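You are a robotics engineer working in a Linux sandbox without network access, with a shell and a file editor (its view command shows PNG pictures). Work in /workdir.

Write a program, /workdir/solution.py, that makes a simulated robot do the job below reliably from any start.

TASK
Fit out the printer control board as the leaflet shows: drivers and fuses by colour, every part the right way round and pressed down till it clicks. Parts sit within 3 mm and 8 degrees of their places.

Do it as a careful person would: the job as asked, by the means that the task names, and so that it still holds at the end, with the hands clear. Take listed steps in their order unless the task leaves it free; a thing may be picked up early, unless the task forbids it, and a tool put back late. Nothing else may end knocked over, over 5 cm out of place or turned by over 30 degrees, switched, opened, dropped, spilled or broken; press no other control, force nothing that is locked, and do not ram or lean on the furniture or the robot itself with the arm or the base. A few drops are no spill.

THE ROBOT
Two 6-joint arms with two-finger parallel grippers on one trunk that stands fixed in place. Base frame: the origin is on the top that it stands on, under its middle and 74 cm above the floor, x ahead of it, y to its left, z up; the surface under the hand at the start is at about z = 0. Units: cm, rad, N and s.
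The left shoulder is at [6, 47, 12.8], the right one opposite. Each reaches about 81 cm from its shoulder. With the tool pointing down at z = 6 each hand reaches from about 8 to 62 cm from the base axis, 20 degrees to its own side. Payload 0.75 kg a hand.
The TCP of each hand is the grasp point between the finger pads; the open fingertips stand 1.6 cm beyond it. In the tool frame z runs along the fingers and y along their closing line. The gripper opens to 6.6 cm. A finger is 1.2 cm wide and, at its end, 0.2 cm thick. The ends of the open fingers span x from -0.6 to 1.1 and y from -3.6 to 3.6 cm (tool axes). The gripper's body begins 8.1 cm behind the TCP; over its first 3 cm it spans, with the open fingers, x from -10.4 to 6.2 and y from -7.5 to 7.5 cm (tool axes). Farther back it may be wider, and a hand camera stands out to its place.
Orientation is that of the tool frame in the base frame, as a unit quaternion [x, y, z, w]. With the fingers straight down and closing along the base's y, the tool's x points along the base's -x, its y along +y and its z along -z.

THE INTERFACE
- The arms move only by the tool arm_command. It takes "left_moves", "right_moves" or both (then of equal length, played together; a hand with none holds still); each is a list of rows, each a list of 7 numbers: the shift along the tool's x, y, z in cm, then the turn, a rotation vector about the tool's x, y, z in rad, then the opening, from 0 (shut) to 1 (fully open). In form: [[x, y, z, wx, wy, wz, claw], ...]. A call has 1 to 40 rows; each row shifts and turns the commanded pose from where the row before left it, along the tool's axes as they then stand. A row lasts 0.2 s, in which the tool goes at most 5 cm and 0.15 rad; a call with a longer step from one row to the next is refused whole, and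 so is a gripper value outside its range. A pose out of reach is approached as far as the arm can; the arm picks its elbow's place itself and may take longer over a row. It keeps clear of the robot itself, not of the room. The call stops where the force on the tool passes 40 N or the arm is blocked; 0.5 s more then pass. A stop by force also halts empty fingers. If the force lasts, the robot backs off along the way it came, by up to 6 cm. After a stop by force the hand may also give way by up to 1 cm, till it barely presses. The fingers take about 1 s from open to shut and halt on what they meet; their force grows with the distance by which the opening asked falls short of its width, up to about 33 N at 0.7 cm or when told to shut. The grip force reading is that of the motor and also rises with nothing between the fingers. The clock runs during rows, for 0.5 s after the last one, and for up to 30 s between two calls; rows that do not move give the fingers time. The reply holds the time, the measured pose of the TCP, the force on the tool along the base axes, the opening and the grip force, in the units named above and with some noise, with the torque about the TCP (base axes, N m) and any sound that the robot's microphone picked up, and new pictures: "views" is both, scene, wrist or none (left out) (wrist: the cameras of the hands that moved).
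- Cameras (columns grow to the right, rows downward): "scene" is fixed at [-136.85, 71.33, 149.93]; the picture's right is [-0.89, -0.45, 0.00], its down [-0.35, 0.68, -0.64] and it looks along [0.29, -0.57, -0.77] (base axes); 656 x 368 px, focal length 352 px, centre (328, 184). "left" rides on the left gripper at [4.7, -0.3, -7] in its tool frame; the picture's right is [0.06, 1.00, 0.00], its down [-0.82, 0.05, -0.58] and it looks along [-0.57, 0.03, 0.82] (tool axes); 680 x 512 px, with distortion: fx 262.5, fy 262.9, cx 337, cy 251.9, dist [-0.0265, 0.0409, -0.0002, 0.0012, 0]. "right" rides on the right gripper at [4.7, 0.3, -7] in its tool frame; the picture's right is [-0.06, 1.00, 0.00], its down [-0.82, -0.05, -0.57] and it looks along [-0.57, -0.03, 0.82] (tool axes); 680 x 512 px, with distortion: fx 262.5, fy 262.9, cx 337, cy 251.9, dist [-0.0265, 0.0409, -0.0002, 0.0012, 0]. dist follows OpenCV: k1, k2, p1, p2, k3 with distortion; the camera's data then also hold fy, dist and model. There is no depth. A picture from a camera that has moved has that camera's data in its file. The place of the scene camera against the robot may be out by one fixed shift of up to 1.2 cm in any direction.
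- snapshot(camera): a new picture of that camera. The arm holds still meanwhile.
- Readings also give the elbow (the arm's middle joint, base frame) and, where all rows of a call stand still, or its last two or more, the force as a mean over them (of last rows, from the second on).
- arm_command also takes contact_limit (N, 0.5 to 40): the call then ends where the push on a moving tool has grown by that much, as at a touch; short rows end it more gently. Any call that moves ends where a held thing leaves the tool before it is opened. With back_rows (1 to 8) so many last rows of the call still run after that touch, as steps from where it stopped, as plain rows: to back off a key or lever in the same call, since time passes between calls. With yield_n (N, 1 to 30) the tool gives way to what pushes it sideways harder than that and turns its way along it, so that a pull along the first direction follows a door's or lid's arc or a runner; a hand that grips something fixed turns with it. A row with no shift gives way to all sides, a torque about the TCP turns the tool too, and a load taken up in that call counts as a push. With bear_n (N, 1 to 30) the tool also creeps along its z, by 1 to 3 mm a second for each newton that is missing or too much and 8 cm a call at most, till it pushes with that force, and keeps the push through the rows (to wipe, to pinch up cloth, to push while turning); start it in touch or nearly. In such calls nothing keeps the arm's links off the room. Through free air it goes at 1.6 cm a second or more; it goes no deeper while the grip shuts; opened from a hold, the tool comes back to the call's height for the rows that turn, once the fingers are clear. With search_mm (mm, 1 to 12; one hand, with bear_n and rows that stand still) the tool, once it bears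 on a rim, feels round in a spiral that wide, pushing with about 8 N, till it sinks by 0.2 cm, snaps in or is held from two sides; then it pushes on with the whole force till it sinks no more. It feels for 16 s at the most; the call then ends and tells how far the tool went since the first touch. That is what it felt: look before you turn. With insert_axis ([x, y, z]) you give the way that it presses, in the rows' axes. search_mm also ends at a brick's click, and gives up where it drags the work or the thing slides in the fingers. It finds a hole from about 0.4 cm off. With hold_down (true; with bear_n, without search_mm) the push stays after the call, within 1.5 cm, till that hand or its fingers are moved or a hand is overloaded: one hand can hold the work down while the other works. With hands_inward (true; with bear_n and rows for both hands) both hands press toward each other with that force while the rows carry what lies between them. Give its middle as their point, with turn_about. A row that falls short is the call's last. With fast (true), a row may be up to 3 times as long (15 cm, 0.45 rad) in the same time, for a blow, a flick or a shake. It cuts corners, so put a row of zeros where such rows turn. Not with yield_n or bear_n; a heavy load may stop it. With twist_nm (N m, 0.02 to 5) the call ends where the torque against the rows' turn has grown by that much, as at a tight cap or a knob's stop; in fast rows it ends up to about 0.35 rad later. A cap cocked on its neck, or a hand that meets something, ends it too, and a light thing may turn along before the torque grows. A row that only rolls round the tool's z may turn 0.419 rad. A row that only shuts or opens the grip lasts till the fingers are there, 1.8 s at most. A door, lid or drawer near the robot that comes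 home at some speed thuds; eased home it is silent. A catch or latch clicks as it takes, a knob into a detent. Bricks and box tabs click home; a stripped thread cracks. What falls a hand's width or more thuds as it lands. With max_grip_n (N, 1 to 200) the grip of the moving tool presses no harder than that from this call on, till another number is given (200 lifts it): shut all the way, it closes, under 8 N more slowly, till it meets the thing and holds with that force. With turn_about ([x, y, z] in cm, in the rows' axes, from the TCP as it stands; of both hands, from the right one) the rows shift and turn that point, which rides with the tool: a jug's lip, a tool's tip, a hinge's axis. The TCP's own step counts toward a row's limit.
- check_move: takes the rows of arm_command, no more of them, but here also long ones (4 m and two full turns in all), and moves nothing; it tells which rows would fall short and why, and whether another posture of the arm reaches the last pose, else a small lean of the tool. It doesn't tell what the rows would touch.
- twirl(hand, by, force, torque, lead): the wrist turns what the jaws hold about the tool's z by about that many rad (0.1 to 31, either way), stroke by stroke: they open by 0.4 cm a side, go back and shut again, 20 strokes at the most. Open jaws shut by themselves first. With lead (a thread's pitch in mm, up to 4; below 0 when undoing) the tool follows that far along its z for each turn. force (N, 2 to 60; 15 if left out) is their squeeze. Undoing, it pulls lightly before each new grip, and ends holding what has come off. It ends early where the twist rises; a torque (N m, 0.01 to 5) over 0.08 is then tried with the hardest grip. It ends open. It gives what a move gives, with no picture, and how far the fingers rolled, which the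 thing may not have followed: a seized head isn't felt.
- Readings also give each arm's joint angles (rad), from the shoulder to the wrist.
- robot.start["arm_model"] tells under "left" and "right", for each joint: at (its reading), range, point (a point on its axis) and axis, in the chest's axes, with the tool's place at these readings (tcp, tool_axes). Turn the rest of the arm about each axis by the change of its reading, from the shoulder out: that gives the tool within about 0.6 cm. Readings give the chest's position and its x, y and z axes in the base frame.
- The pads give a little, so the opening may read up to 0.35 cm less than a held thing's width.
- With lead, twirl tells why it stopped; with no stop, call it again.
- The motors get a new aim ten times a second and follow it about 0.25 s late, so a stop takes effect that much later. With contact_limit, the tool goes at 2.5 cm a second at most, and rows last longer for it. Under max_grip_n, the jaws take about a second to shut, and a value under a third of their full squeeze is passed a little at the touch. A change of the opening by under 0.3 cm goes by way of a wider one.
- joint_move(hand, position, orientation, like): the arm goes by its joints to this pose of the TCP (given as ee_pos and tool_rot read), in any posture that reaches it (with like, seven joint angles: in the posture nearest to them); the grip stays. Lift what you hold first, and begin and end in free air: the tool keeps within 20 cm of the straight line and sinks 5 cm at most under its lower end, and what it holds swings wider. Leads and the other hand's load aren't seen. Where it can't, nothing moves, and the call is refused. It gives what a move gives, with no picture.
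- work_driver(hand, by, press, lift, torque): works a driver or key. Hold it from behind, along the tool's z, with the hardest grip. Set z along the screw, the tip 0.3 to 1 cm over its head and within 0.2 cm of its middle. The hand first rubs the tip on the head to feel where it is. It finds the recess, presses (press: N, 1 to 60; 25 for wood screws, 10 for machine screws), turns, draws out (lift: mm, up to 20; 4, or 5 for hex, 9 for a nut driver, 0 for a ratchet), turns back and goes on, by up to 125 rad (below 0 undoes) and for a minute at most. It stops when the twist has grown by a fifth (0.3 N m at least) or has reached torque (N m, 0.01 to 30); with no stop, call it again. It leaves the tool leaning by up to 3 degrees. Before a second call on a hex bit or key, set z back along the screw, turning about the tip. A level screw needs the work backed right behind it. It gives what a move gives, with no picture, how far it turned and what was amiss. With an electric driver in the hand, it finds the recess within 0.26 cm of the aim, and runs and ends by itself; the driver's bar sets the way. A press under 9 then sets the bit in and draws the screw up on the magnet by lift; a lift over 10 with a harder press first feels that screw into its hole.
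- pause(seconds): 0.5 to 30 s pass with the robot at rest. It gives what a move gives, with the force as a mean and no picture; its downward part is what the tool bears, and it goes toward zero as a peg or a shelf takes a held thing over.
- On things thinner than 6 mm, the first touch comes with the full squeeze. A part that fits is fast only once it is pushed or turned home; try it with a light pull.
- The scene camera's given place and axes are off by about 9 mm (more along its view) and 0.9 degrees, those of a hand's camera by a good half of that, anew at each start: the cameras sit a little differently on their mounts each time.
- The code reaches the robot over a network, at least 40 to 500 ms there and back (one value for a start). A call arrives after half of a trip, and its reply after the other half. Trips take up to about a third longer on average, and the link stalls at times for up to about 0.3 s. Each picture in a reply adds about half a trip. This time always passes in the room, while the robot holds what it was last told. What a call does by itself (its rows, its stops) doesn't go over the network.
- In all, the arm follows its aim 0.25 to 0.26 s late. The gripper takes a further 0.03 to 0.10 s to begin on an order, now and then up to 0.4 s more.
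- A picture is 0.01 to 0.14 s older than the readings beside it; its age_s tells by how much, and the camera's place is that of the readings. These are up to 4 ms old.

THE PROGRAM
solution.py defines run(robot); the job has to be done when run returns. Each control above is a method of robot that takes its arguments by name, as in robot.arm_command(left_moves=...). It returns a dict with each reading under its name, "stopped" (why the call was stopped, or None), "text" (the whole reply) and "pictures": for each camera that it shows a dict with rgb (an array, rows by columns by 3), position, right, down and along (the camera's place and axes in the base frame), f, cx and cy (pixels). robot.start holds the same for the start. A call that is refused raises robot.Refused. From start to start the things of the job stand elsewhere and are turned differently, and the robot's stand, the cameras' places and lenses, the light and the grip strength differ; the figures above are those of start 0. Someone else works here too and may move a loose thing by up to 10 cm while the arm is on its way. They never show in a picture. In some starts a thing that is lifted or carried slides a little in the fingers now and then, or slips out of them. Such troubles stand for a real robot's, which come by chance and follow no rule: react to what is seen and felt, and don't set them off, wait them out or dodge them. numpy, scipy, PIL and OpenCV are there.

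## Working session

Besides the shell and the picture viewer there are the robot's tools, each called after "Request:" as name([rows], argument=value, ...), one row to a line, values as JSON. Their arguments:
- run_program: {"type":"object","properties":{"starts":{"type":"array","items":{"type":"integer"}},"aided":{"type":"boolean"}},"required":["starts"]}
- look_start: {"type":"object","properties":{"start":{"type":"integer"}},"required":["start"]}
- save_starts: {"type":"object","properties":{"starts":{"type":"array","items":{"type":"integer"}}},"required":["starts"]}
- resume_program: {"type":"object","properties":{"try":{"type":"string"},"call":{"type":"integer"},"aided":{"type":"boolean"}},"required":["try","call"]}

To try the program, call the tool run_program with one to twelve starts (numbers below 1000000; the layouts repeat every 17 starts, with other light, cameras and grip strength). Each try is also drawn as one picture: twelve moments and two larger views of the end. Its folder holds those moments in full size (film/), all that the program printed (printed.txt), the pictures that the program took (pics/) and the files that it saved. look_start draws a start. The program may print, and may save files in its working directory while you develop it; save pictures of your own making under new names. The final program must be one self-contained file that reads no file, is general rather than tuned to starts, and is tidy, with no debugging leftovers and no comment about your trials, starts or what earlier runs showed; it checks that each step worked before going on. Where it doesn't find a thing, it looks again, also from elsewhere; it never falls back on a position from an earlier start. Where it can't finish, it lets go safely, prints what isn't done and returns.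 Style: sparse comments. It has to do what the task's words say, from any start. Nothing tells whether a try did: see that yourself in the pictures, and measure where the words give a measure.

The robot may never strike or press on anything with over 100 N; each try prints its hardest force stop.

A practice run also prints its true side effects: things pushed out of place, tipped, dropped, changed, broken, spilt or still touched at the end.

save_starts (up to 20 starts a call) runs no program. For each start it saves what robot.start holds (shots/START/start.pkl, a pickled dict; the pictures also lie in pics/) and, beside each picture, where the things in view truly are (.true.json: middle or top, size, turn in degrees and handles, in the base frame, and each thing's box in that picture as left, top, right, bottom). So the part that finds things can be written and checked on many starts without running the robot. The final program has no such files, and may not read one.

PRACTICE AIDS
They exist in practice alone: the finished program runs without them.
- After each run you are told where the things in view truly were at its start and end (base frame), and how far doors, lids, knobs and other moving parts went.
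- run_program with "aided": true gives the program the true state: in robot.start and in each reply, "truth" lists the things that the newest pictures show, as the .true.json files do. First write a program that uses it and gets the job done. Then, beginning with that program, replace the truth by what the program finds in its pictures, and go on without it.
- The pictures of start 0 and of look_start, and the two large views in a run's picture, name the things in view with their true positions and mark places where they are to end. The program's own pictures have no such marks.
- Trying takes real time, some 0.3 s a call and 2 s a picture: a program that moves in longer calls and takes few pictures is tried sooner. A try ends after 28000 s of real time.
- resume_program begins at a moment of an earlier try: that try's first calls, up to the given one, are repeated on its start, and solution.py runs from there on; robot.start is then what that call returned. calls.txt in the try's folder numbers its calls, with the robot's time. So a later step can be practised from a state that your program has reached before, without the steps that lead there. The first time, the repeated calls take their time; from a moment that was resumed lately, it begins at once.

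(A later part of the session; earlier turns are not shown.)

```bash
cd /workdir; ls; ls src dev; wc -l src/*.py; cat src/a_geom.py src/b_models.py
```

```text
data
dev
pics
py
runs
shots
solution.py
src
start0
tmp
dev:
armfit.py
armfit2.py
ba0.py
ba1.py
ba2.py
base0.py
build.py
cal_board.py
cal_board2.py
cal_finger.py
cal_holder.py
cal_parts.py
calib.py
ed.py
hooks.py
mont.py
prep.py
replay.py
stiff.py
t_close.py
tools.py
track.py
x0.py
x1.py
x2.py
x3.py
x4.py
x5.py

src:
a_geom.py
b_models.py
c_fit.py
d_arm.py
e_board.py
f_space.py
g_scene.py
h_plan.py
  166 src/a_geom.py
  145 src/b_models.py
  204 src/c_fit.py
  237 src/d_arm.py
   91 src/e_board.py
   67 src/f_space.py
  185 src/g_scene.py
   85 src/h_plan.py
 1180 total
"""Fits out the printer control board: finds each part, turns it upright, plugs it in and checks it."""
import functools
import itertools
from types import SimpleNamespace

import cv2
import numpy as np
from scipy.linalg import block_diag
from scipy.ndimage import map_coordinates
from scipy.optimize import least_squares
from scipy.spatial.transform import Rotation

# ---------------------------------------------------------------- geometry (cm, rad)

X, Y, Z = np.eye(3)
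DEG = np.pi / 180
CORNERS = np.array(list(itertools.product((0, 1), repeat=3)), float)
norm = np.linalg.norm


def rot(vector):
    return cv2.Rodrigues(np.array(vector, float))[0]


def rotvec(R):
    return Rotation.from_matrix(R[..., :3, :3]).as_rotvec()


def frame(p=(0, 0, 0), R=np.eye(3)):
    T = np.eye(4)
    T[:3, :3], T[:3, 3] = R, p
    return T


def inv(T):
    return np.linalg.inv(T)


def carry(T, points):
    return points @ T[:3, :3].T + T[:3, 3]


def nudge(T, step):
    """Shifts a frame and turns it about its own origin, along its parent's axes."""
    return frame(T[:3, 3] + step[:3], rot(step[3:]) @ T[:3, :3])


def gap(A, B):
    """The nudge that takes frame B to frame A."""
    return np.r_[A[:3, 3] - B[:3, 3], rotvec(A[:3, :3] @ B[:3, :3].T)]


def raised(T, height):
    return frame(T[:3, 3] + height * Z, T[:3, :3])


def doubt_about(pivot, T, axes, shifts, turns):
    """The covariance of nudges of T that shift it along some axes and turn it about them through a pivot."""
    J = block_diag(axes * shifts, axes * turns)
    J[:3, 3:] = np.cross(J[3:, 3:].T, T[:3, 3] - pivot).T
    return J @ J.T


def heading(T):
    return np.arctan2(T[1, 0], T[0, 0])


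def on_table(x, y, yaw):
    return frame((x, y, 0), rot(yaw * Z))


# ---------------------------------------------------------------- shapes

def ring(x, y, w, d, z):
    return np.array([[x + a * w / 2, y + b * d / 2, z] for a, b in ((-1, -1), (1, -1), (1, 1), (-1, 1))])


def band(lower, upper, paint):
    return [(np.array([lower[i - 1], lower[i], upper[i], upper[i - 1]]), paint) for i in range(4)]


def block(x, y, w, d, z0, z1, paint):
    lower, upper = ring(x, y, w, d, z0), ring(x, y, w, d, z1)
    return band(lower, upper, paint) + [(upper, paint), (lower[::-1], paint)]


def rounded(x, y, w, d, z0, z1, paint, edge):
    """A block with its edges taken off."""
    half = np.array([w, d, z1 - z0]) / 2
    points = ((2 * CORNERS[:, None] - 1) * (half - edge + edge * np.eye(3))).reshape(-1, 3)
    faces = []
    for normal in np.array([n for n in itertools.product((-1, 0, 1), repeat=3) if any(n)]):
        quad = points[points @ normal > (points @ normal).max() - 1e-6]
        spokes = quad - quad.mean(0)
        quad = quad[np.argsort(np.arctan2(spokes @ np.cross(normal, spokes[0]), spokes @ spokes[0]))]
        faces.append((quad[[0, 1, 2, -1]] + (x, y, (z0 + z1) / 2), paint))
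    return faces


def top_mark(x, y, w, d, z, paint):
    return [(ring(x, y, w, d, z), paint)]


def front_mark(x, z, w, h, y, paint):
    return [(ring(x, z, w, h, y)[:, [0, 2, 1]], paint)]


def socket(x, y, w, d, z0, z1, paint, wall=0.17):
    floor, throat = (ring(x, y, w - 2 * wall, d - 2 * wall, z) for z in (z0, z1 - wall))
    rim, side = ring(x, y, w, d, z1), "mirror" if paint == "metal" else paint
    return ([(floor, "mirror floor")] + band(throat, floor, "mirror inside") + band(rim, throat, paint + " rim")
            + band(ring(x, y, w, d, z0), rim, side))


class Shape:
    """Solids made of painted quads; a paint's first word names its colour."""

    def __init__(self, solids):
        self.solids = solids
        faces = [face for solid in solids for face in solid]
        self.quads = np.array([quad for quad, _ in faces])
        normals = np.cross(self.quads[:, 2] - self.quads[:, 0], self.quads[:, 3] - self.quads[:, 1])
        self.normals = normals / norm(normals, axis=1, keepdims=True)
        self.offsets = (self.normals * self.quads[:, 0]).sum(1)
        sides = (np.hstack([self.normals, -self.normals]) * ((1, 1.01, 0.9) * 2)).argmax(1)
        keys = [(paint, side) for (_, paint), side in zip(faces, sides)]
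        groups = list(dict.fromkeys(keys))
        self.group = np.array([0] + [groups.index(key) + 1 for key in keys], np.uint8)
        self.colours = [key[0].split()[0] for key in groups]
        self.alike = np.equal.outer(self.colours, self.colours).astype(np.float32)
        points = [np.vstack([quad for quad, _ in solid]) for solid in solids]
        self.boxes = np.array([[p.min(0), p.max(0)] for p in points])
        self.lo, self.hi = self.boxes[:, 0].min(0), self.boxes[:, 1].max(0)
        self.size, self.middle = self.hi - self.lo, (self.lo + self.hi) / 2
        self.corners = self.lo + CORNERS * self.size
        self.vertices = np.unique(np.vstack(points).round(3), axis=0)
        self.first = np.cumsum([0] + [len(solid) for solid in solids])
        self.tree = self.split(np.arange(len(solids)))

    def split(self, members):
        for axis in (2, 0, 1):
            lo, hi = self.boxes[members, :, axis].T
            for level in np.unique(hi)[:-1]:
                under = hi <= level
                if (lo[~under] >= level - 1e-6).all():
                    return axis, level, self.split(members[under]), self.split(members[~under])
        return [face for m in members for face in range(self.first[m], self.first[m + 1])]

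    def back_to_front(self, eye, node):
        if isinstance(node, list):
            return node
        axis, level, under, over = node
        far, near = (under, over) if eye[axis] > level else (over, under)
        return self.back_to_front(eye, far) + self.back_to_front(eye, near)

    def draw(self, view, T, window, fine):
        """Face numbers (0 for none) in a window of the picture, with `fine` samples per pixel."""
        x0, y0, x1, y1 = window
        eye = -T[:3, 3] @ T[:3, :3]
        facing = self.normals @ eye > self.offsets
        quads = np.rint(16 * ((view.project(carry(T, self.quads)) - (x0, y0) + 0.5) * fine - 0.5)).astype(np.int32)
        faces = np.zeros(((y1 - y0) * fine, (x1 - x0) * fine), np.uint8)
        for face in self.back_to_front(eye, self.tree):
            if facing[face]:
                cv2.fillConvexPoly(faces, quads[face], face + 1, cv2.LINE_8, 4)
        return faces
from a_geom import *

# ---------------------------------------------------------------- colours, with the mat scaled to MAT

MAT = np.array([140, 160, 150], np.float32)
# hue and its range in degrees, least and most saturation, least and most brightness
COLOURS = {
    "pink": (342, 7, 0.2, 0.55, 70, 280), "red": (2, 5, 0.33, 1, 45, 270), "orange": (25, 5, 0.55, 1, 70, 280),
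    "brown": (26, 6, 0.2, 0.8, 35, 170), "yellow": (51, 5, 0.45, 1, 55, 280), "green": (132, 5, 0.35, 0.8, 55, 230),
    "teal": (180, 5, 0.42, 0.85, 45, 220), "blue": (218, 7, 0.38, 1, 35, 230), "purple": (262, 9, 0.3, 0.75, 45, 220),
    "gold": (42, 10, 0.3, 0.9, 40, 260), "white": (0, 180, 0, 0.08, 75, 290), "metal": (0, 180, 0, 0.14, 45, 290),
    "black": (0, 180, 0, 0.2, 0, 75), "grey": (215, 30, 0.04, 0.22, 20, 135), "hole": (0, 180, 0, 1, 0, 70),
    "copper": (40, 25, 0, 0.8, 10, 150), "mirror": (0, 180, 0, 1, 0, 290),
}


def nearest_shade(rgb, limits):
    """For rows of pixels, the nearest colours within the limits of a named colour."""
    hue, spread, pale, deep, dark, light = np.array(limits, np.float32).T
    h, s, v = cv2.split(cv2.cvtColor(np.maximum(rgb, 0.01, dtype=np.float32), cv2.COLOR_RGB2HSV))
    off = (h - hue + 180) % 360 - 180
    kept = np.clip(off, -spread, spread)
    saturation = np.clip(s * np.cos((off - kept) * DEG), pale, deep)
    value = np.clip(v * (2 - s) / (2 - saturation), dark, light)
    return cv2.cvtColor(cv2.merge([(hue + kept) % 360, saturation, value]), cv2.COLOR_HSV2RGB)


def likeness(rgb, colour):
    miss = ((rgb - nearest_shade(rgb, COLOURS[colour])) ** 2).sum(2)
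    high, low = rgb.max(2), rgb.min(2)
    if COLOURS[colour][2] < 0.1:
        return np.exp(-miss / 72)
    return np.exp(-miss / (2 * (2.5 + 0.06 * (high - low)) ** 2)) * np.clip((high - low - 10) / 12, 0, 1)


# ---------------------------------------------------------------- the board (x right, y back, z from the table)

PCB = 1.5
DRIVER_X = {"purple": -7.5, "red": -4.2, "yellow": -0.9, "pink": 2.4}
FUSE_X = {"brown": 0.6, "red": 3.1, "blue": 5.6}


def board_socket(x, y, w, d, height, paint, wall=0.18):
    return socket(x, y, w, d, PCB, PCB + height, paint, wall)


SOCKETS = {
    **{f"{colour} driver": Shape([board_socket(x + dx, 3.4, 0.478, 2.255, 0.6, paint, 0.13)
                                  for dx, paint in ((-0.635, "white"), (0.635, colour))])
       for colour, x in DRIVER_X.items()},
    **{f"{colour} fuse": Shape([board_socket(x, -3.8, 0.61, 1.945, 0.66, colour, 0.165)])
       for colour, x in FUSE_X.items()},
    "radio": Shape([board_socket(7.2, 3.6, 1.41, 0.86, 0.6, "yellow")]),
    "wide plug": Shape([board_socket(-7.2, -4, 3.29, 1.18, 0.81, "green")]),
    "narrow plug": Shape([board_socket(-2.8, -4, 1.77, 1.17, 0.81, "green")]),
    "relay": Shape([board_socket(8.4, -3.6, 1.3, 1.8, 0.72, "orange", 0.19)]),
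    "stick": Shape([board_socket(-7.6, -0.2, 1.66, 0.87, 1.02, "metal", 0.16)]),
    "card": Shape([board_socket(7.0, 0, 2.88, 0.62, 1.2, "metal", 0.16)]),
}
CHIPS = [Shape([block(-1, -0.3, 1.6, 1.6, PCB, PCB + 0.09, "black")])] + [
    Shape([block(x + dx, -0.85, 0.63, 0.69, PCB, PCB + 0.19, "black") for dx in (0, 1)]) for x in (-4.88, 2.93)]
CAPACITORS = Shape([block(x + 1.72, 4.5, 0.6, 0.6, PCB, PCB + 0.7, "metal") for x in DRIVER_X.values()])

# ---------------------------------------------------------------- the parts, upright on z = 0 with the board's axes


def driver(colour):
    pins = [block(x, y, 0.07, 0.07, 0, 0.59, "gold") for x in (-0.635, 0.635) for y in np.linspace(-0.89, 0.89, 8)]
    heads = [block(x, 0, 0.256, 2.03, 0.59, 0.855, paint + " head") for x, paint in ((-0.635, "white"), (0.635, colour))]
    card = block(0, 0, 1.54, 2.03, 0.855, 0.985, colour) + top_mark(-0.585, 0, 0.37, 2.03, 0.985, "white")
    return pins + heads + [card, block(0, 0, 0.57, 0.57, 0.985, 1.06, "black"),
                           block(0, -0.79, 0.22, 0.22, 0.985, 1.06, "metal")]


def heat_sink():
    fins = [block(0.3 * k, 0, 0.108, 1.36, 0.59, 1.6, "blue" if abs(k) == 3 else "blue fin") for k in range(-3, 4)]
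    lips = [block(x, 0, 0.17, 1.36, 0, 0.3, "blue") for x in (-0.87, 0.87)]
    return fins + lips + [block(0, 0, 1.91, 1.36, 0.3, 0.59, "blue base"), top_mark(0, 0, 1.57, 1.36, 0, "mirror")]


def radio():
    card = block(0, 0, 2.58, 1.57, 0.82, 0.97, "black") + top_mark(0.95, 0, 0.5, 1.3, 0.97, "copper")
    return [block(0, 0, 1, 0.5, 0, 0.82, "mirror"), card, block(-0.37, 0, 1.69, 1.28, 0.97, 1.46, "metal")]


def fuse(colour):
    body = rounded(0, 0, 0.48, 1.88, 0.63, 1.86, colour, 0.03) + top_mark(0, 0, 0.32, 0.55, 1.86, "mirror")
    return [body] + [block(0, y, 0.08, 0.47, 0, 0.63, "metal") for y in (-0.463, 0.463)]


def plug(poles):
    body = rounded(0, 0, 0.757 * poles, 1.29, 0.8, 2.27, "green", 0.03)
    for x in 0.765 * (np.arange(poles) - (poles - 1) / 2):
        body += top_mark(x, 0, 0.435, 0.435, 2.27, "hole") + front_mark(x, 1.52, 0.38, 0.38, -0.675, "metal")
    return [body, block(0, 0, 0.757 * poles - 0.24, 0.7, 0, 0.8, "green foot")]


def relay():
    blades = [block(x, y, 0.08, 0.36, 0, 0.72, "metal") for x in (-0.36, 0.36) for y in (-0.453, 0.453)]
    return blades + [rounded(0, 0, 1.54, 1.99, 0.72, 2.89, "orange", 0.04)]


def stick():
    body = rounded(0, 0, 1.66, 0.81, 1.27, 4.47, "teal", 0.08) + front_mark(0, 3.55, 0.83, 0.83, -0.405, "white")
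    return [body, block(0, 0, 1.2, 0.45, 0, 1.27, "metal")]


def card():
    head = block(0, 0, 2.36, 0.2, 1.2, 3.19, "black") + front_mark(0, 2.29, 2.06, 1.53, -0.1, "white")
    return [head, block(0, 0, 2.36, 0.2, 0, 1.2, "mirror")]


class Kind:
    """A sort of part; `depth` is how far it goes in, and a reversible one may go in either way round."""

    def __init__(self, name, solids, colour, depth, reversible=False):
        self.name, self.shape, self.colour, self.depth = name, Shape(solids), colour, depth
        self.telling = [colour] + {"radio": ["metal"], "card": ["white"]}.get(name, ["white"] * ("driver" in name))
        self.turns = [frame(R=rot(turn * Z)) for turn in (0, np.pi)[:1 + reversible]]


KINDS = {kind.name: kind for kind in [
    *(Kind(f"{colour} driver", driver(colour), colour, 0.6) for colour in DRIVER_X),
    Kind("heat sink", heat_sink(), "blue", 0.3, True),
    Kind("radio", radio(), "black", 0.6),
    *(Kind(f"{colour} fuse", fuse(colour), colour, 0.65, True) for colour in FUSE_X),
    Kind("wide plug", plug(4), "green", 0.8),
    Kind("narrow plug", plug(2), "green", 0.8),
    Kind("relay", relay(), "orange", 0.72, True),
    Kind("stick", stick(), "teal", 1.1),
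    Kind("card", card(), "black", 1.2),
]}


def holder(width, slots):
    return Shape([block(0, 0, width, 15.6, 0, 0.6, "grey")] + [block(*slot, 0.6, 0.6 + h, "grey") for *slot, h in slots])


HOLDERS = [
    holder(10.4, [(x + dx, y, 0.68, 2.4, 0.6) for x in (-2.4, 2.4) for dx in (-0.635, 0.635) for y in (-0.4, 5)]
           + [(2.8, -5.6, 1.8, 1, 1.1), (-2.6, -5.6, 2.95, 0.75, 1.2)]),
    holder(11.2, [(x, -5.8, 0.68, 2.05, 0.65) for x in (-3.7, 0, 3.7)]
           + [(-2.6, -0.2, 3.35, 1.25, 0.8), (3.4, -0.2, 1.85, 1.25, 0.8), (-2.8, 5.2, 1.45, 0.95, 0.6),
              (3, 5.2, 1.35, 1.85, 0.72)]),
]
```

```bash
cd /workdir; cat src/c_fit.py src/d_arm.py
```

```text
from b_models import *

# ---------------------------------------------------------------- matching shapes to pictures

FINE = 4


def smooth(image, sigma):
    return cv2.GaussianBlur(image, (0, 0), sigma, borderType=cv2.BORDER_REPLICATE)


def grow(mask, pixels):
    return cv2.dilate(mask, cv2.getStructuringElement(cv2.MORPH_ELLIPSE, (2 * pixels + 1,) * 2))


class View:
    """A hand camera's picture without its distortion."""

    def __init__(self, picture):
        self.focal, self.centre = np.array([picture["f"], picture["fy"]]), np.array([picture["cx"], picture["cy"]])
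        K = np.array([[picture["f"], 0, picture["cx"]], [0, picture["fy"], picture["cy"]], [0, 0, 1]])
        raw = np.asarray(picture["rgb"], np.float32)
        self.height, self.width = raw.shape[:2]
        u, v = cv2.initUndistortRectifyMap(K, np.array(picture["dist"], float), None, K, raw.shape[1::-1], cv2.CV_32F)
        self.rgb = np.maximum(cv2.remap(raw, u, v, cv2.INTER_CUBIC, borderMode=cv2.BORDER_REPLICATE), 0)
        self.inside = ((u > 1) & (v > 1) & (u < self.width - 2) & (v < self.height - 2)).astype(np.uint8)
        self.clear, self.foreign = self.inside, None

    def project(self, points):
        return points[..., :2] / np.maximum(points[..., 2:], 0.5) * self.focal + self.centre

    def rays(self, pixels):
        xy = (np.asarray(pixels, float) - self.centre) / self.focal
        return np.concatenate([xy, np.ones_like(xy[..., :1])], -1)

    def window(self, points, margin):
        if points[:, 2].min() < 2:
            return None
        pixels = self.project(points)
        x0, y0 = np.maximum(pixels.min(0) - margin, 0).astype(int)
        x1, y1 = np.minimum(pixels.max(0) + margin + 1, (self.width, self.height)).astype(int)
        return (x0, y0, x1, y1) if min(x1 - x0, y1 - y0) > margin + 3 else None

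    def patch(self, image, x0, y0, x1, y1):
        """A part of a picture or mask, filled with zeros beyond its edges."""
        shift = np.array([[1, 0, -x0], [0, 1, -y0]], float)
        return cv2.warpAffine(image, shift, (int(x1 - x0), int(y1 - y0)), flags=cv2.INTER_NEAREST)

    def blank(self, mask, points, margin=0):
        hull = cv2.convexHull(np.rint(self.project(points)).astype(np.int32))
        cv2.fillConvexPoly(mask, hull, 0)
        if margin:
            cv2.polylines(mask, [hull], True, 0, 2 * margin)


class Match:
    """A shape drawn at a pose in the camera's frame, in the colours that suit the picture best."""

    def __init__(self, view, shape, T, soften=0.0):
        self.T, self.seen = T, 0.0
        blur = np.hypot(view.blur, soften)
        self.window = view.window(carry(T, shape.corners), int(4 + 3 * blur))
        if self.window is None:
            return
        x0, y0, x1, y1 = self.window
        h, w, count = y1 - y0, x1 - x0, len(shape.colours) + 1
        usable = view.clear[y0:y1, x0:x1].astype(np.float32)
        if not usable.any():
            return
        faces = shape.draw(view, T, self.window, FINE)
        cells = shape.group[faces].reshape(h, FINE, w, FINE) + count * np.arange(h * w).reshape(h, 1, w, 1)
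        cover = np.bincount(cells.ravel(), minlength=h * w * count).astype(np.float32).reshape(h, w, count)
        cover = smooth(cover / FINE ** 2, blur)
        outside = cover[..., 0]
        self.area = ((1 - outside) * usable).sum()
        if self.area < 12:
            return
        self.seen = self.area / (1 - outside).sum()
        image = view.rgb[y0:y1, x0:x1]
        if soften:
            image = smooth(image, soften)
        trust = np.clip(20 * outside - 19, 0, 1) * (usable + 0.01)
        if view.foreign is not None:
            trust = trust * (view.foreign[y0:y1, x0:x1] ** 4 + 1e-4)
        known = np.dstack([image * trust[..., None], trust])
        known = smooth(known, 1.2 * blur + 0.4) + 0.003 * smooth(known, 3 * blur + 2)
        behind = known[..., :3] / (known[..., 3:] + 1e-9)
        self.pixels = near = np.nonzero((outside < 0.995) & (usable > 0))
        A, wanted = cover[near][:, 1:], image[near] - outside[near][:, None] * behind[near]
        shares = A @ shape.alike
        mean = (shares ** 3).T @ image[near] / ((shares ** 3).sum(0)[:, None] + 1e-9)
        tie = 0.1 + 2 * shares.max(0)[:, None] ** 3
        weight = np.ones(len(A), np.float32)
        for _ in range(2):
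            weighted = A.T * weight
            self.paints = np.linalg.solve(weighted @ A + tie * np.eye(count - 1), weighted @ wanted + tie * mean)
            self.paints = np.clip(self.paints, 0, 280).astype(np.float32)
            self.residual = wanted - A @ self.paints
            squares = (self.residual ** 2).sum(1)
            self.noise = np.median(squares) + 30
            weight = 1 / (1 + squares / (6 * self.noise))
        self.view, self.shape, self.faces, self.cover = view, shape, faces[FINE // 2::FINE, FINE // 2::FINE], cover
        self.behind, self.weight, self.usable, self.blur = behind, weight, usable, blur

    def equations(self):
        """Normal equations for a nudge of the pose."""
        x0, y0, x1, y1 = self.window
        near, view, T = self.pixels, self.view, self.T
        layers = np.dstack([self.cover[..., 1:] @ self.paints, self.cover[..., 0]])
        kernel = np.array([[1, -8, 0, 8, -1]], np.float32) / 12
        slopes = [cv2.filter2D(layers, -1, k, borderType=cv2.BORDER_REPLICATE)[near] for k in (kernel, kernel.T)]
        gx, gy = (s[:, :3] + s[:, 3:] * self.behind[near] for s in slopes)
        normals = self.shape.normals @ T[:3, :3].T
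        planes = np.vstack([np.zeros(3), normals / (self.shape.offsets + normals @ T[:3, 3] - 1e-9)[:, None]])
        rays = view.rays(np.dstack(np.meshgrid(np.arange(x0, x1), np.arange(y0, y1))))
        depths = carry(T, self.shape.corners)[:, 2]
        nearness = (planes[self.faces] * rays).sum(2).astype(np.float32)
        close = grow(nearness, 2)
        nearness = np.where(close > 0, close, cv2.dilate(close, np.ones((9, 9), np.uint8)))
        nearness = np.clip(nearness[near], 1 / depths.max(), 1 / depths.min())[:, None]
        rays = rays[near]
        gx, gy = gx * view.focal[0] * nearness, gy * view.focal[1] * nearness
        gz = -gx * rays[:, :1] - gy * rays[:, 1:2]
        ax, ay, az = (rays / nearness - T[:3, 3]).T[..., None]
        J = np.stack([gx, gy, gz, ay * gz - az * gy, az * gx - ax * gz, ax * gy - ay * gx]).reshape(6, -1)
        weighted = J * np.repeat(self.weight, 3) / (self.noise * 12 * self.blur)
        return weighted @ J.T, -weighted @ self.residual.ravel()


def slide(view, shape, T, reach):
    """Seeks a shape's colours near its drawn place: the shift in pixels, its covariance and the fit from 0 to 1."""
    window = view.window(carry(T, shape.corners), 4)
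    if window is None:
        return None
    wide = np.array(window) + (-reach, -reach, reach, reach)
    rgb, clear = view.patch(view.rgb, *wide), view.patch(view.clear, *wide).astype(np.float32)
    groups = shape.group[shape.draw(view, T, window, 1)]
    score, seen = np.zeros((2, 2 * reach + 1, 2 * reach + 1), np.float32)
    whole = 0
    for colour in set(shape.colours) - {"mirror", "hole", "gold"}:
        mask = np.array([False] + [c == colour for c in shape.colours], np.uint8)[groups]
        if mask.sum() > 0.1 * np.count_nonzero(groups):
            around = grow(mask, 4) * (groups == 0)
            template = mask - around * min(mask.sum() / (around.sum() + 1), 1.0)
            score += cv2.matchTemplate((likeness(rgb, colour) - 0.4) * clear, template.astype(np.float32), cv2.TM_CCORR)
            whole += mask.sum()
            seen += cv2.matchTemplate(clear, mask.astype(np.float32), cv2.TM_CCORR)
    best = np.unravel_index(score.argmax(), score.shape)
    if score[best] < 8 or seen[best] < 0.4 * whole:
        return None
    weight = np.maximum(score / score[best] - 0.85, 0).ravel()
    shifts = np.indices(score.shape)[::-1].reshape(2, -1) - reach
    spread = np.cov(shifts, aweights=weight, bias=True) + 0.5 * np.eye(2)
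    return shifts @ weight / weight.sum(), spread, score[best] / (seen[best] + 10)


def pull_in(view, shapes, T, prior, reach):
    """Moves a frame so that its shapes lie where their colours are; also tells how many of them agree."""
    points, pixels, scales = [], [], []
    for shape in shapes:
        found = slide(view, shape, T, reach)
        if found and found[2] > 0.2:
            points.append(shape.middle)
            pixels.append(view.project(carry(T, shape.middle)) + found[0])
            scales.append(np.linalg.cholesky(inv(found[1])).T)
    if len(points) < 2:
        return T, 0
    root = np.linalg.cholesky(prior).T

    def misses(step):
        return np.einsum("nij,nj->ni", scales, view.project(carry(nudge(T, step), np.array(points))) - pixels)

    step, weight = np.zeros(6), np.full((len(points), 1), 0.2)
    for width in (6, 4, 3, 2, 1.5, 1, 1):
        step = least_squares(lambda s: np.r_[(misses(s) * weight).ravel() * 2, root @ s], step, method="lm").x
        weight = (1 + (misses(step) ** 2).sum(1, keepdims=True) / width ** 2) ** -0.75
    return nudge(T, step), int((norm(misses(step), axis=1) < 2).sum())


def refine(views, shapes, T, prior, guess=None, rounds=10, soften=0.0, slack=1e-3):
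    """The pose near T at which the shapes look most like the pictures, what these tell about it, and the matches.

    Each camera may be out of its place by about `slack`."""
    guess = T if guess is None else guess
    shifts = np.zeros((len(views), 3))
    prior = block_diag(prior, np.eye(shifts.size) / slack ** 2)
    last, stride = np.zeros(len(prior)), 1.3
    for _ in range(rounds):
        H, g, matches = prior.copy(), prior @ np.r_[gap(guess, T), -shifts.ravel()], []
        for (k, view), shape in itertools.product(enumerate(views), shapes):
            match = Match(view, shape, inv(view.camera) @ frame(shifts[k]) @ T, soften)
            if match.seen > 0.25:
                A = np.zeros((6, len(prior)))
                A[:3, :3] = A[3:, 3:6] = A[:3, 6 + 3 * k:9 + 3 * k] = view.camera[:3, :3].T
                normal, slope = match.equations()
                H, g, matches = H + A.T @ normal @ A, g + A.T @ slope, matches + [match]
        step = np.linalg.solve(H, g)
        size = step @ H @ step
        along = step @ H @ last / np.sqrt(size * (last @ H @ last) + 1e-12)
        stride = min(1.6 * stride, 4) if along > 0.7 else 1.3 if along > -0.3 else 0.8
        T, shifts, last = nudge(T, stride * step[:6]), shifts + stride * step[6:].reshape(-1, 3), step
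        if size < 0.7:
            break
    return T, (H - prior)[:6, :6], matches
from c_fit import *

# ---------------------------------------------------------------- the arms
# A hand's frame has the tool's axes and lies between the fingertips.

UPPER_ARM, CRANK, FOREARM, WRIST = np.hypot(5.955, 30), np.arctan2(5.955, 30), 30.0, 19.98
LIMITS = np.array([(-2.9, 2.9), (-1.7, 1.17), (0.5, 3.0), (-2.0, 2.0), (0.3, 2.13), (-2.98, 2.98)])
TIPS = frame((0.37, 0, 1.58))
DOWN = np.diag([-1.0, 1, -1])
OPEN = 6.6
LEVERS = np.array([1, 1, 0.4, 2, 2, 2])
# How far the readings may be out: six joint offsets, the camera's shift and turn, the sag of two joints.
SPREAD = np.r_[np.array([1.2, 0.8, 0.8, 2.6, 1.6, 2.4]) * DEG, 0.33, 0.33, 0.5, [0.007] * 5]
# A finger's sections: distance from the tip, least and most x, least and most y from the pad.
FINGER = np.array([(0, -0.485, 0.485, 0, 0.18), (2.5, -1.385, 0.985, 0.25, 1.265), (5, -2.35, 1.7, 0.5, 2.4),
                   (8, -3.6, 3.6, 0.8, 3.6)])


def facing(yaw, lean=0.0):
    """A hand that points down, its camera looking toward yaw; leaning raises the camera's side."""
    return rot(yaw * Z) @ rot(lean * Y) @ DOWN


def finger(width, side, backs):
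    sections = np.array([np.interp(backs, FINGER[:, 0], column) for column in FINGER.T]).T
    return np.array([[(x, side * (width / 2 + y), -back) for x in (x0, x1) for y in (y0, y1)]
                     for back, x0, x1, y0, y1 in sections])


def slopes_of(function, x):
    here = function(x)
    return np.array([(function(x + 1e-5 * step) - here) / 1e-5 for step in np.eye(len(x))]).T


def eased(count):
    return (1 - np.cos(np.linspace(0, np.pi, int(count) + 1)[1:])) / 2


class Arm:
    def __init__(self, robot, side):
        self.robot, self.side = robot, side
        self.sign = sign = 1 if side == "left" else -1
        self.mirror, self.shoulder = np.array([-sign, 1, 1, -sign, 1, -sign]), np.array([6, 47 * sign, 12.8])
        self.errors, self.guess, self.certainty = np.zeros(14), np.zeros(14), np.diag(SPREAD ** -2)
        self.gain, self.blur = np.ones(3, np.float32), 1.0
        self.aim, self.way, self.bias = None, np.zeros(6), np.zeros(6)
        self.opening, self.load = OPEN, np.zeros((0, 3))
        self.read(robot.start)
        picture = robot.start["pictures"][side]
        axes = Rotation.from_matrix(np.array([picture[key] for key in ("right", "down", "along")]).T)
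        self.mount = inv(self.hand()) @ frame(picture["position"], axes.as_matrix())

    def tool(self, joints):
        q1, q2, q3, q4, q5, q6 = joints * self.mirror
        base = rot(q1 * Z)
        forearm = base @ rot((q2 + q3) * Y)
        R = forearm @ rot(q4 * Z) @ rot(q5 * Y) @ rot(q6 * Z)
        elbow = self.shoulder + UPPER_ARM * base @ (np.sin(q2 + CRANK), 0, np.cos(q2 + CRANK))
        return frame(elbow + FOREARM * forearm[:, 2] + WRIST * R[:, 2], R)

    @staticmethod
    def offsets(joints, errors):
        upper, fore = np.sin(joints[1] + CRANK), np.sin(joints[1] + joints[2])
        return errors[:6] + (0, errors[12] * (0.6 * upper + 0.4 * fore), errors[13] * fore, 0, 0, 0)

    def hand(self, joints=None, errors=None):
        joints, errors = self.joints if joints is None else joints, self.errors if errors is None else errors
        return self.tool(joints + self.offsets(joints, errors)) @ TIPS

    def lens(self, errors=None):
        errors = self.errors if errors is None else errors
        return self.mount @ frame(errors[6:9], rot(errors[9:12]))

    def camera(self, joints, errors=None):
        return self.hand(joints, errors) @ self.lens(errors)

    def reach(self, hand, spare=0.0):
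        """The joint readings that put the hand there, or None."""
        tool = hand @ inv(TIPS)
        wrist = tool[:3, 3] - WRIST * tool[:3, 2] - self.shoulder
        cosine = (wrist @ wrist - UPPER_ARM ** 2 - FOREARM ** 2) / (2 * UPPER_ARM * FOREARM)
        bend, q1 = np.arccos(np.clip(cosine, -1, 1)), np.arctan2(wrist[1], wrist[0])
        upper = np.arctan2(norm(wrist[:2]), wrist[2]) - np.arctan2(np.sin(bend), UPPER_ARM / FOREARM + np.cos(bend))
        R = (rot(q1 * Z) @ rot((upper + bend) * Y)).T @ tool[:3, :3]
        joints = self.mirror * (q1, upper - CRANK, bend + CRANK, np.arctan2(R[1, 2], R[0, 2]),
                                np.arccos(np.clip(R[2, 2], -1, 1)), np.arctan2(R[2, 1], -R[2, 0]))
        joints = joints - self.offsets(joints, self.errors)
        return joints if (LIMITS[:, 0] + spare < joints).all() and (joints < LIMITS[:, 1] - spare).all() else None

    def jacobian(self):
        here = self.hand()
        return slopes_of(lambda joints: gap(self.hand(joints), here), self.joints)

    def read(self, reply):
        self.reply, self.width = reply, reply[self.side + "_width"]
        self.force = np.array(reply[self.side + "_force"])
        joints = np.delete(reply[self.side + "_joint angles"], 2)
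        tool = frame(reply[self.side + "_ee_pos"], Rotation.from_quat(reply[self.side + "_tool_rot"]).as_matrix())
        J = slopes_of(lambda q: gap(self.tool(q), tool), joints)
        noise = np.diag([100.0, 100, 100, 1, 1, 1])
        self.joints = joints + J.T @ np.linalg.solve(J @ J.T + noise, gap(tool, self.tool(joints)))

    @staticmethod
    def friction(joints):
        """The middle and half width of the band by which each joint may stay behind its aim."""
        out = np.sin(joints[1] + CRANK)
        return np.array([[0.3, -11.5 - 15.8 * out, -6, 1.5, -1, -0.4], [2.6, 9 + 7.8 * out, 5.3, 2.7, 3.3, 2]]) / 1000

    def jump(self, joints):
        """Goes by the joints; unlike rows, this leaves no doubt about the motors' aim."""
        self.aim, self.bias = joints + self.friction(joints)[0], np.zeros(6)
        tool = self.tool(self.aim)
        self.read(self.robot.joint_move(hand=self.side, position=tool[:3, 3].tolist(),
                                        orientation=Rotation.from_matrix(tool[:3, :3]).as_quat().tolist(),
                                        like=np.insert(self.aim, 2, 0).tolist()))
        self.learn(np.zeros(6, bool))

    def learn(self, sliding):
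        middle, half = self.friction(self.joints)
        lag = self.aim - self.joints - middle
        self.way = np.where(sliding, self.way, np.clip((lag - self.bias) / half, -1, 1))
        self.bias = lag - self.way * half

    def follow(self, path, opening=None, rest=0, free=True, **options):
        """Takes the joints through a list of readings; tells why the arm stopped early, if it did."""
        self.opening = self.opening if opening is None else opening
        start = last = self.joints
        rows = []
        for joints in path:
            middle, half = self.friction(joints)
            self.way = np.where(abs(joints - last) > 2e-4, np.sign(joints - last), self.way)
            aim = joints + middle + self.bias + self.way * half
            step = inv(self.tool(self.aim)) @ self.tool(aim)
            count = int(max(norm(step[:3, 3]) / 4.95, norm(rotvec(step)) / 0.149)) + 1
            turn = rotvec(step) / count
            rows += [[*rot(-k * turn) @ step[:3, 3] / count, *turn] for k in range(count)]
            self.aim, last = aim, np.where(abs(joints - last) > 2e-4, joints, last)
        rows = [[*map(float, row), float(self.opening / OPEN)] for row in rows + [[0] * 6] * rest]
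        views = options.pop("views", "none")
        while rows:
            now, rows = rows[:40], rows[40:]
            self.read(self.robot.arm_command(**{self.side + "_moves": now}, views="none" if rows else views, **options))
            if self.reply["stopped"]:
                self.aim, self.way, self.bias = self.joints + self.friction(self.joints)[0], np.zeros(6), np.zeros(6)
                return self.reply["stopped"]
        if free:
            self.learn((self.joints - start) * self.way > 1e-3)
        return None

    def line(self, goal, start=None, stride=1.5):
        """The joint readings along a straight way of the hand, as far as it is in reach."""
        start = self.hand() if start is None else start
        way = gap(goal, start)
        count = 1 + 1.6 * max(norm(way[:3]) / stride, norm(way[3:]) / 0.12)
        path = [self.reach(nudge(start, way * part), -0.02) for part in eased(count)]
        return list(itertools.takewhile(lambda joints: joints is not None, path))

    def sweep(self, stops):
        """The joint readings, a row apart, along even turns of the joints from stop to stop."""
        fine = np.vstack([stops[0], *(np.linspace(a, b, 9)[1:] for a, b in zip(stops, stops[1:]))])
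        tools = [self.tool(joints) for joints in fine]
        ways = [gap(a, b) for a, b in zip(tools, tools[1:])]
        rows = np.cumsum([0] + [max(norm(way[:3]) / 3.6, norm(way[3:]) / 0.125, 1e-6) for way in ways])
        count = int(rows[-1]) + 4
        pace = np.minimum(np.minimum(0.4 * np.arange(1, count + 1), 0.12 * np.arange(count, 0, -1) ** 1.8), 1)
        return list(np.array([np.interp(np.cumsum(pace) / pace.sum() * rows[-1], rows, joint) for joint in fine.T]).T)

    def trim(self, goal):
        """The small step toward a pose that is surest, given that a joint which turns back has play."""
        J, miss = self.jacobian() * LEVERS[:, None], gap(goal, self.hand()) * LEVERS
        play, options = self.friction(self.joints)[1], []
        for used in map(np.array, itertools.product((0, 1), repeat=6)):
            step = np.linalg.solve((J * used).T @ (J * used) + 0.5 * np.eye(6), (J * used).T @ miss)
            doubt = used * (3e-4 + 0.2 * play * abs(np.sign(step) - self.way))
            options.append((((miss - J @ step) ** 2).sum() + ((J * doubt) ** 2).sum(), step))
        return self.joints + min(options, key=lambda option: option[0])[1]

    def settle(self, goal, tolerance, opening=None):
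        """Goes straight to a pose in free air and corrects what friction leaves; tells how far off it ends."""
        stopped = self.follow(self.line(goal), opening, rest=1)
        for left in range(4, -1, -1):
            miss = norm(gap(goal, self.hand()) * LEVERS)
            note("settle", miss=gap(goal, self.hand()), left=left, bias=self.bias, way=self.way)  # DEV
            if stopped or miss < tolerance or not left:
                return miss
            stopped = self.follow([self.trim(goal)], rest=1)

    def view(self):
        view = View(self.reply["pictures"][self.side])
        view.arm, view.joints, view.opening = self, self.joints, self.width
        return self.develop(view)

    def develop(self, view):
        view.rgb *= self.gain
        view.blur, view.clear, view.camera = self.blur, view.inside.copy(), self.camera(view.joints)
        for side, (backs, margin) in itertools.product((-1, 1), (((0, 2.5), 2), ((2.5, 5), 4), ((5, 8), 6))):
            view.blank(view.clear, carry(inv(self.lens()), finger(view.opening, side, backs).reshape(-1, 3)), margin)
        return view

    def learn_camera(self, views):
        """Takes the colour cast from the mat, and the blur and the camera's place from the open fingers."""
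        pixels = np.vstack([smooth(view.rgb, 2)[:240:4, ::4].reshape(-1, 3) for view in views]) + 1
        red, blue = np.log(pixels[:, ::2] / pixels[:, 1:2]).T
        mat = pixels[(-0.3 < red) & (red < -0.05) & (-0.2 < blue) & (blue < 0.1) & (red + blue < -0.1)]
        self.gain = MAT / np.median(mat[mat[:, 1] > 0.7 * np.percentile(mat[:, 1], 80)], 0)
        green = np.sort([view.rgb[..., 1] for view in views], 0)[-2] * self.gain[1]
        calm, square = cv2.medianBlur(green, 5), np.ones((9, 9))
        light = np.maximum(smooth(cv2.dilate(calm, square), 1), 90)
        dark = np.minimum(smooth(cv2.erode(calm, square), 1), 45)
        shade = (green - dark) / (light - dark)
        fine = cv2.resize(shade, None, fx=3, fy=3, interpolation=cv2.INTER_CUBIC)
        labels = cv2.connectedComponents((fine < 0.5).astype(np.uint8))[1]
        fingers = (np.isin(labels, labels[len(labels) * 2 // 3]) & (labels > 0)).astype(np.uint8)
        inner, outer = (cv2.distanceTransform(mask, cv2.DIST_L2, 0) for mask in (fingers, 1 - fingers))
        distance = smooth(np.where(fingers, 0.5 - inner, outer - 0.5).astype(np.float32) / 3, 3)
        outline = []
        for tip, root in (finger(OPEN, side, (0, 2.5)) for side in (-1, 1)):
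            for a, b, count in ((tip[3], root[3], 14), (tip[2], tip[0], 10), (tip[0], root[0], 14)):
                outline += list(np.linspace(a, b, count)[1:-1])

        def drawn(errors):
            return views[0].project(carry(inv(self.lens(errors)), np.array(outline))).T[::-1]

        def misses(errors):
            return map_coordinates(distance, 3 * drawn(errors) + 1, float, 1, "nearest") / 0.5

        for turn in range(16):
            prior = np.diag(SPREAD ** -2 * np.r_[[1] * 9, [1e4 if turn < 8 else 1] * 3, 1, 1])
            miss, J = misses(self.errors), slopes_of(misses, self.errors)
            weighted = J.T / np.sqrt(1 + miss ** 2)
            self.certainty = weighted @ J + prior
            self.errors = self.errors - np.linalg.solve(self.certainty, weighted @ miss + prior @ self.errors)
        self.guess = self.errors
        steepness = np.median(map_coordinates(3 * np.hypot(*np.gradient(fine)), 3 * drawn(self.errors) + 1, order=1))
        self.blur = float(np.clip(0.4 / steepness, 0.6, 2))
        for view in views:
            self.develop(view)
```

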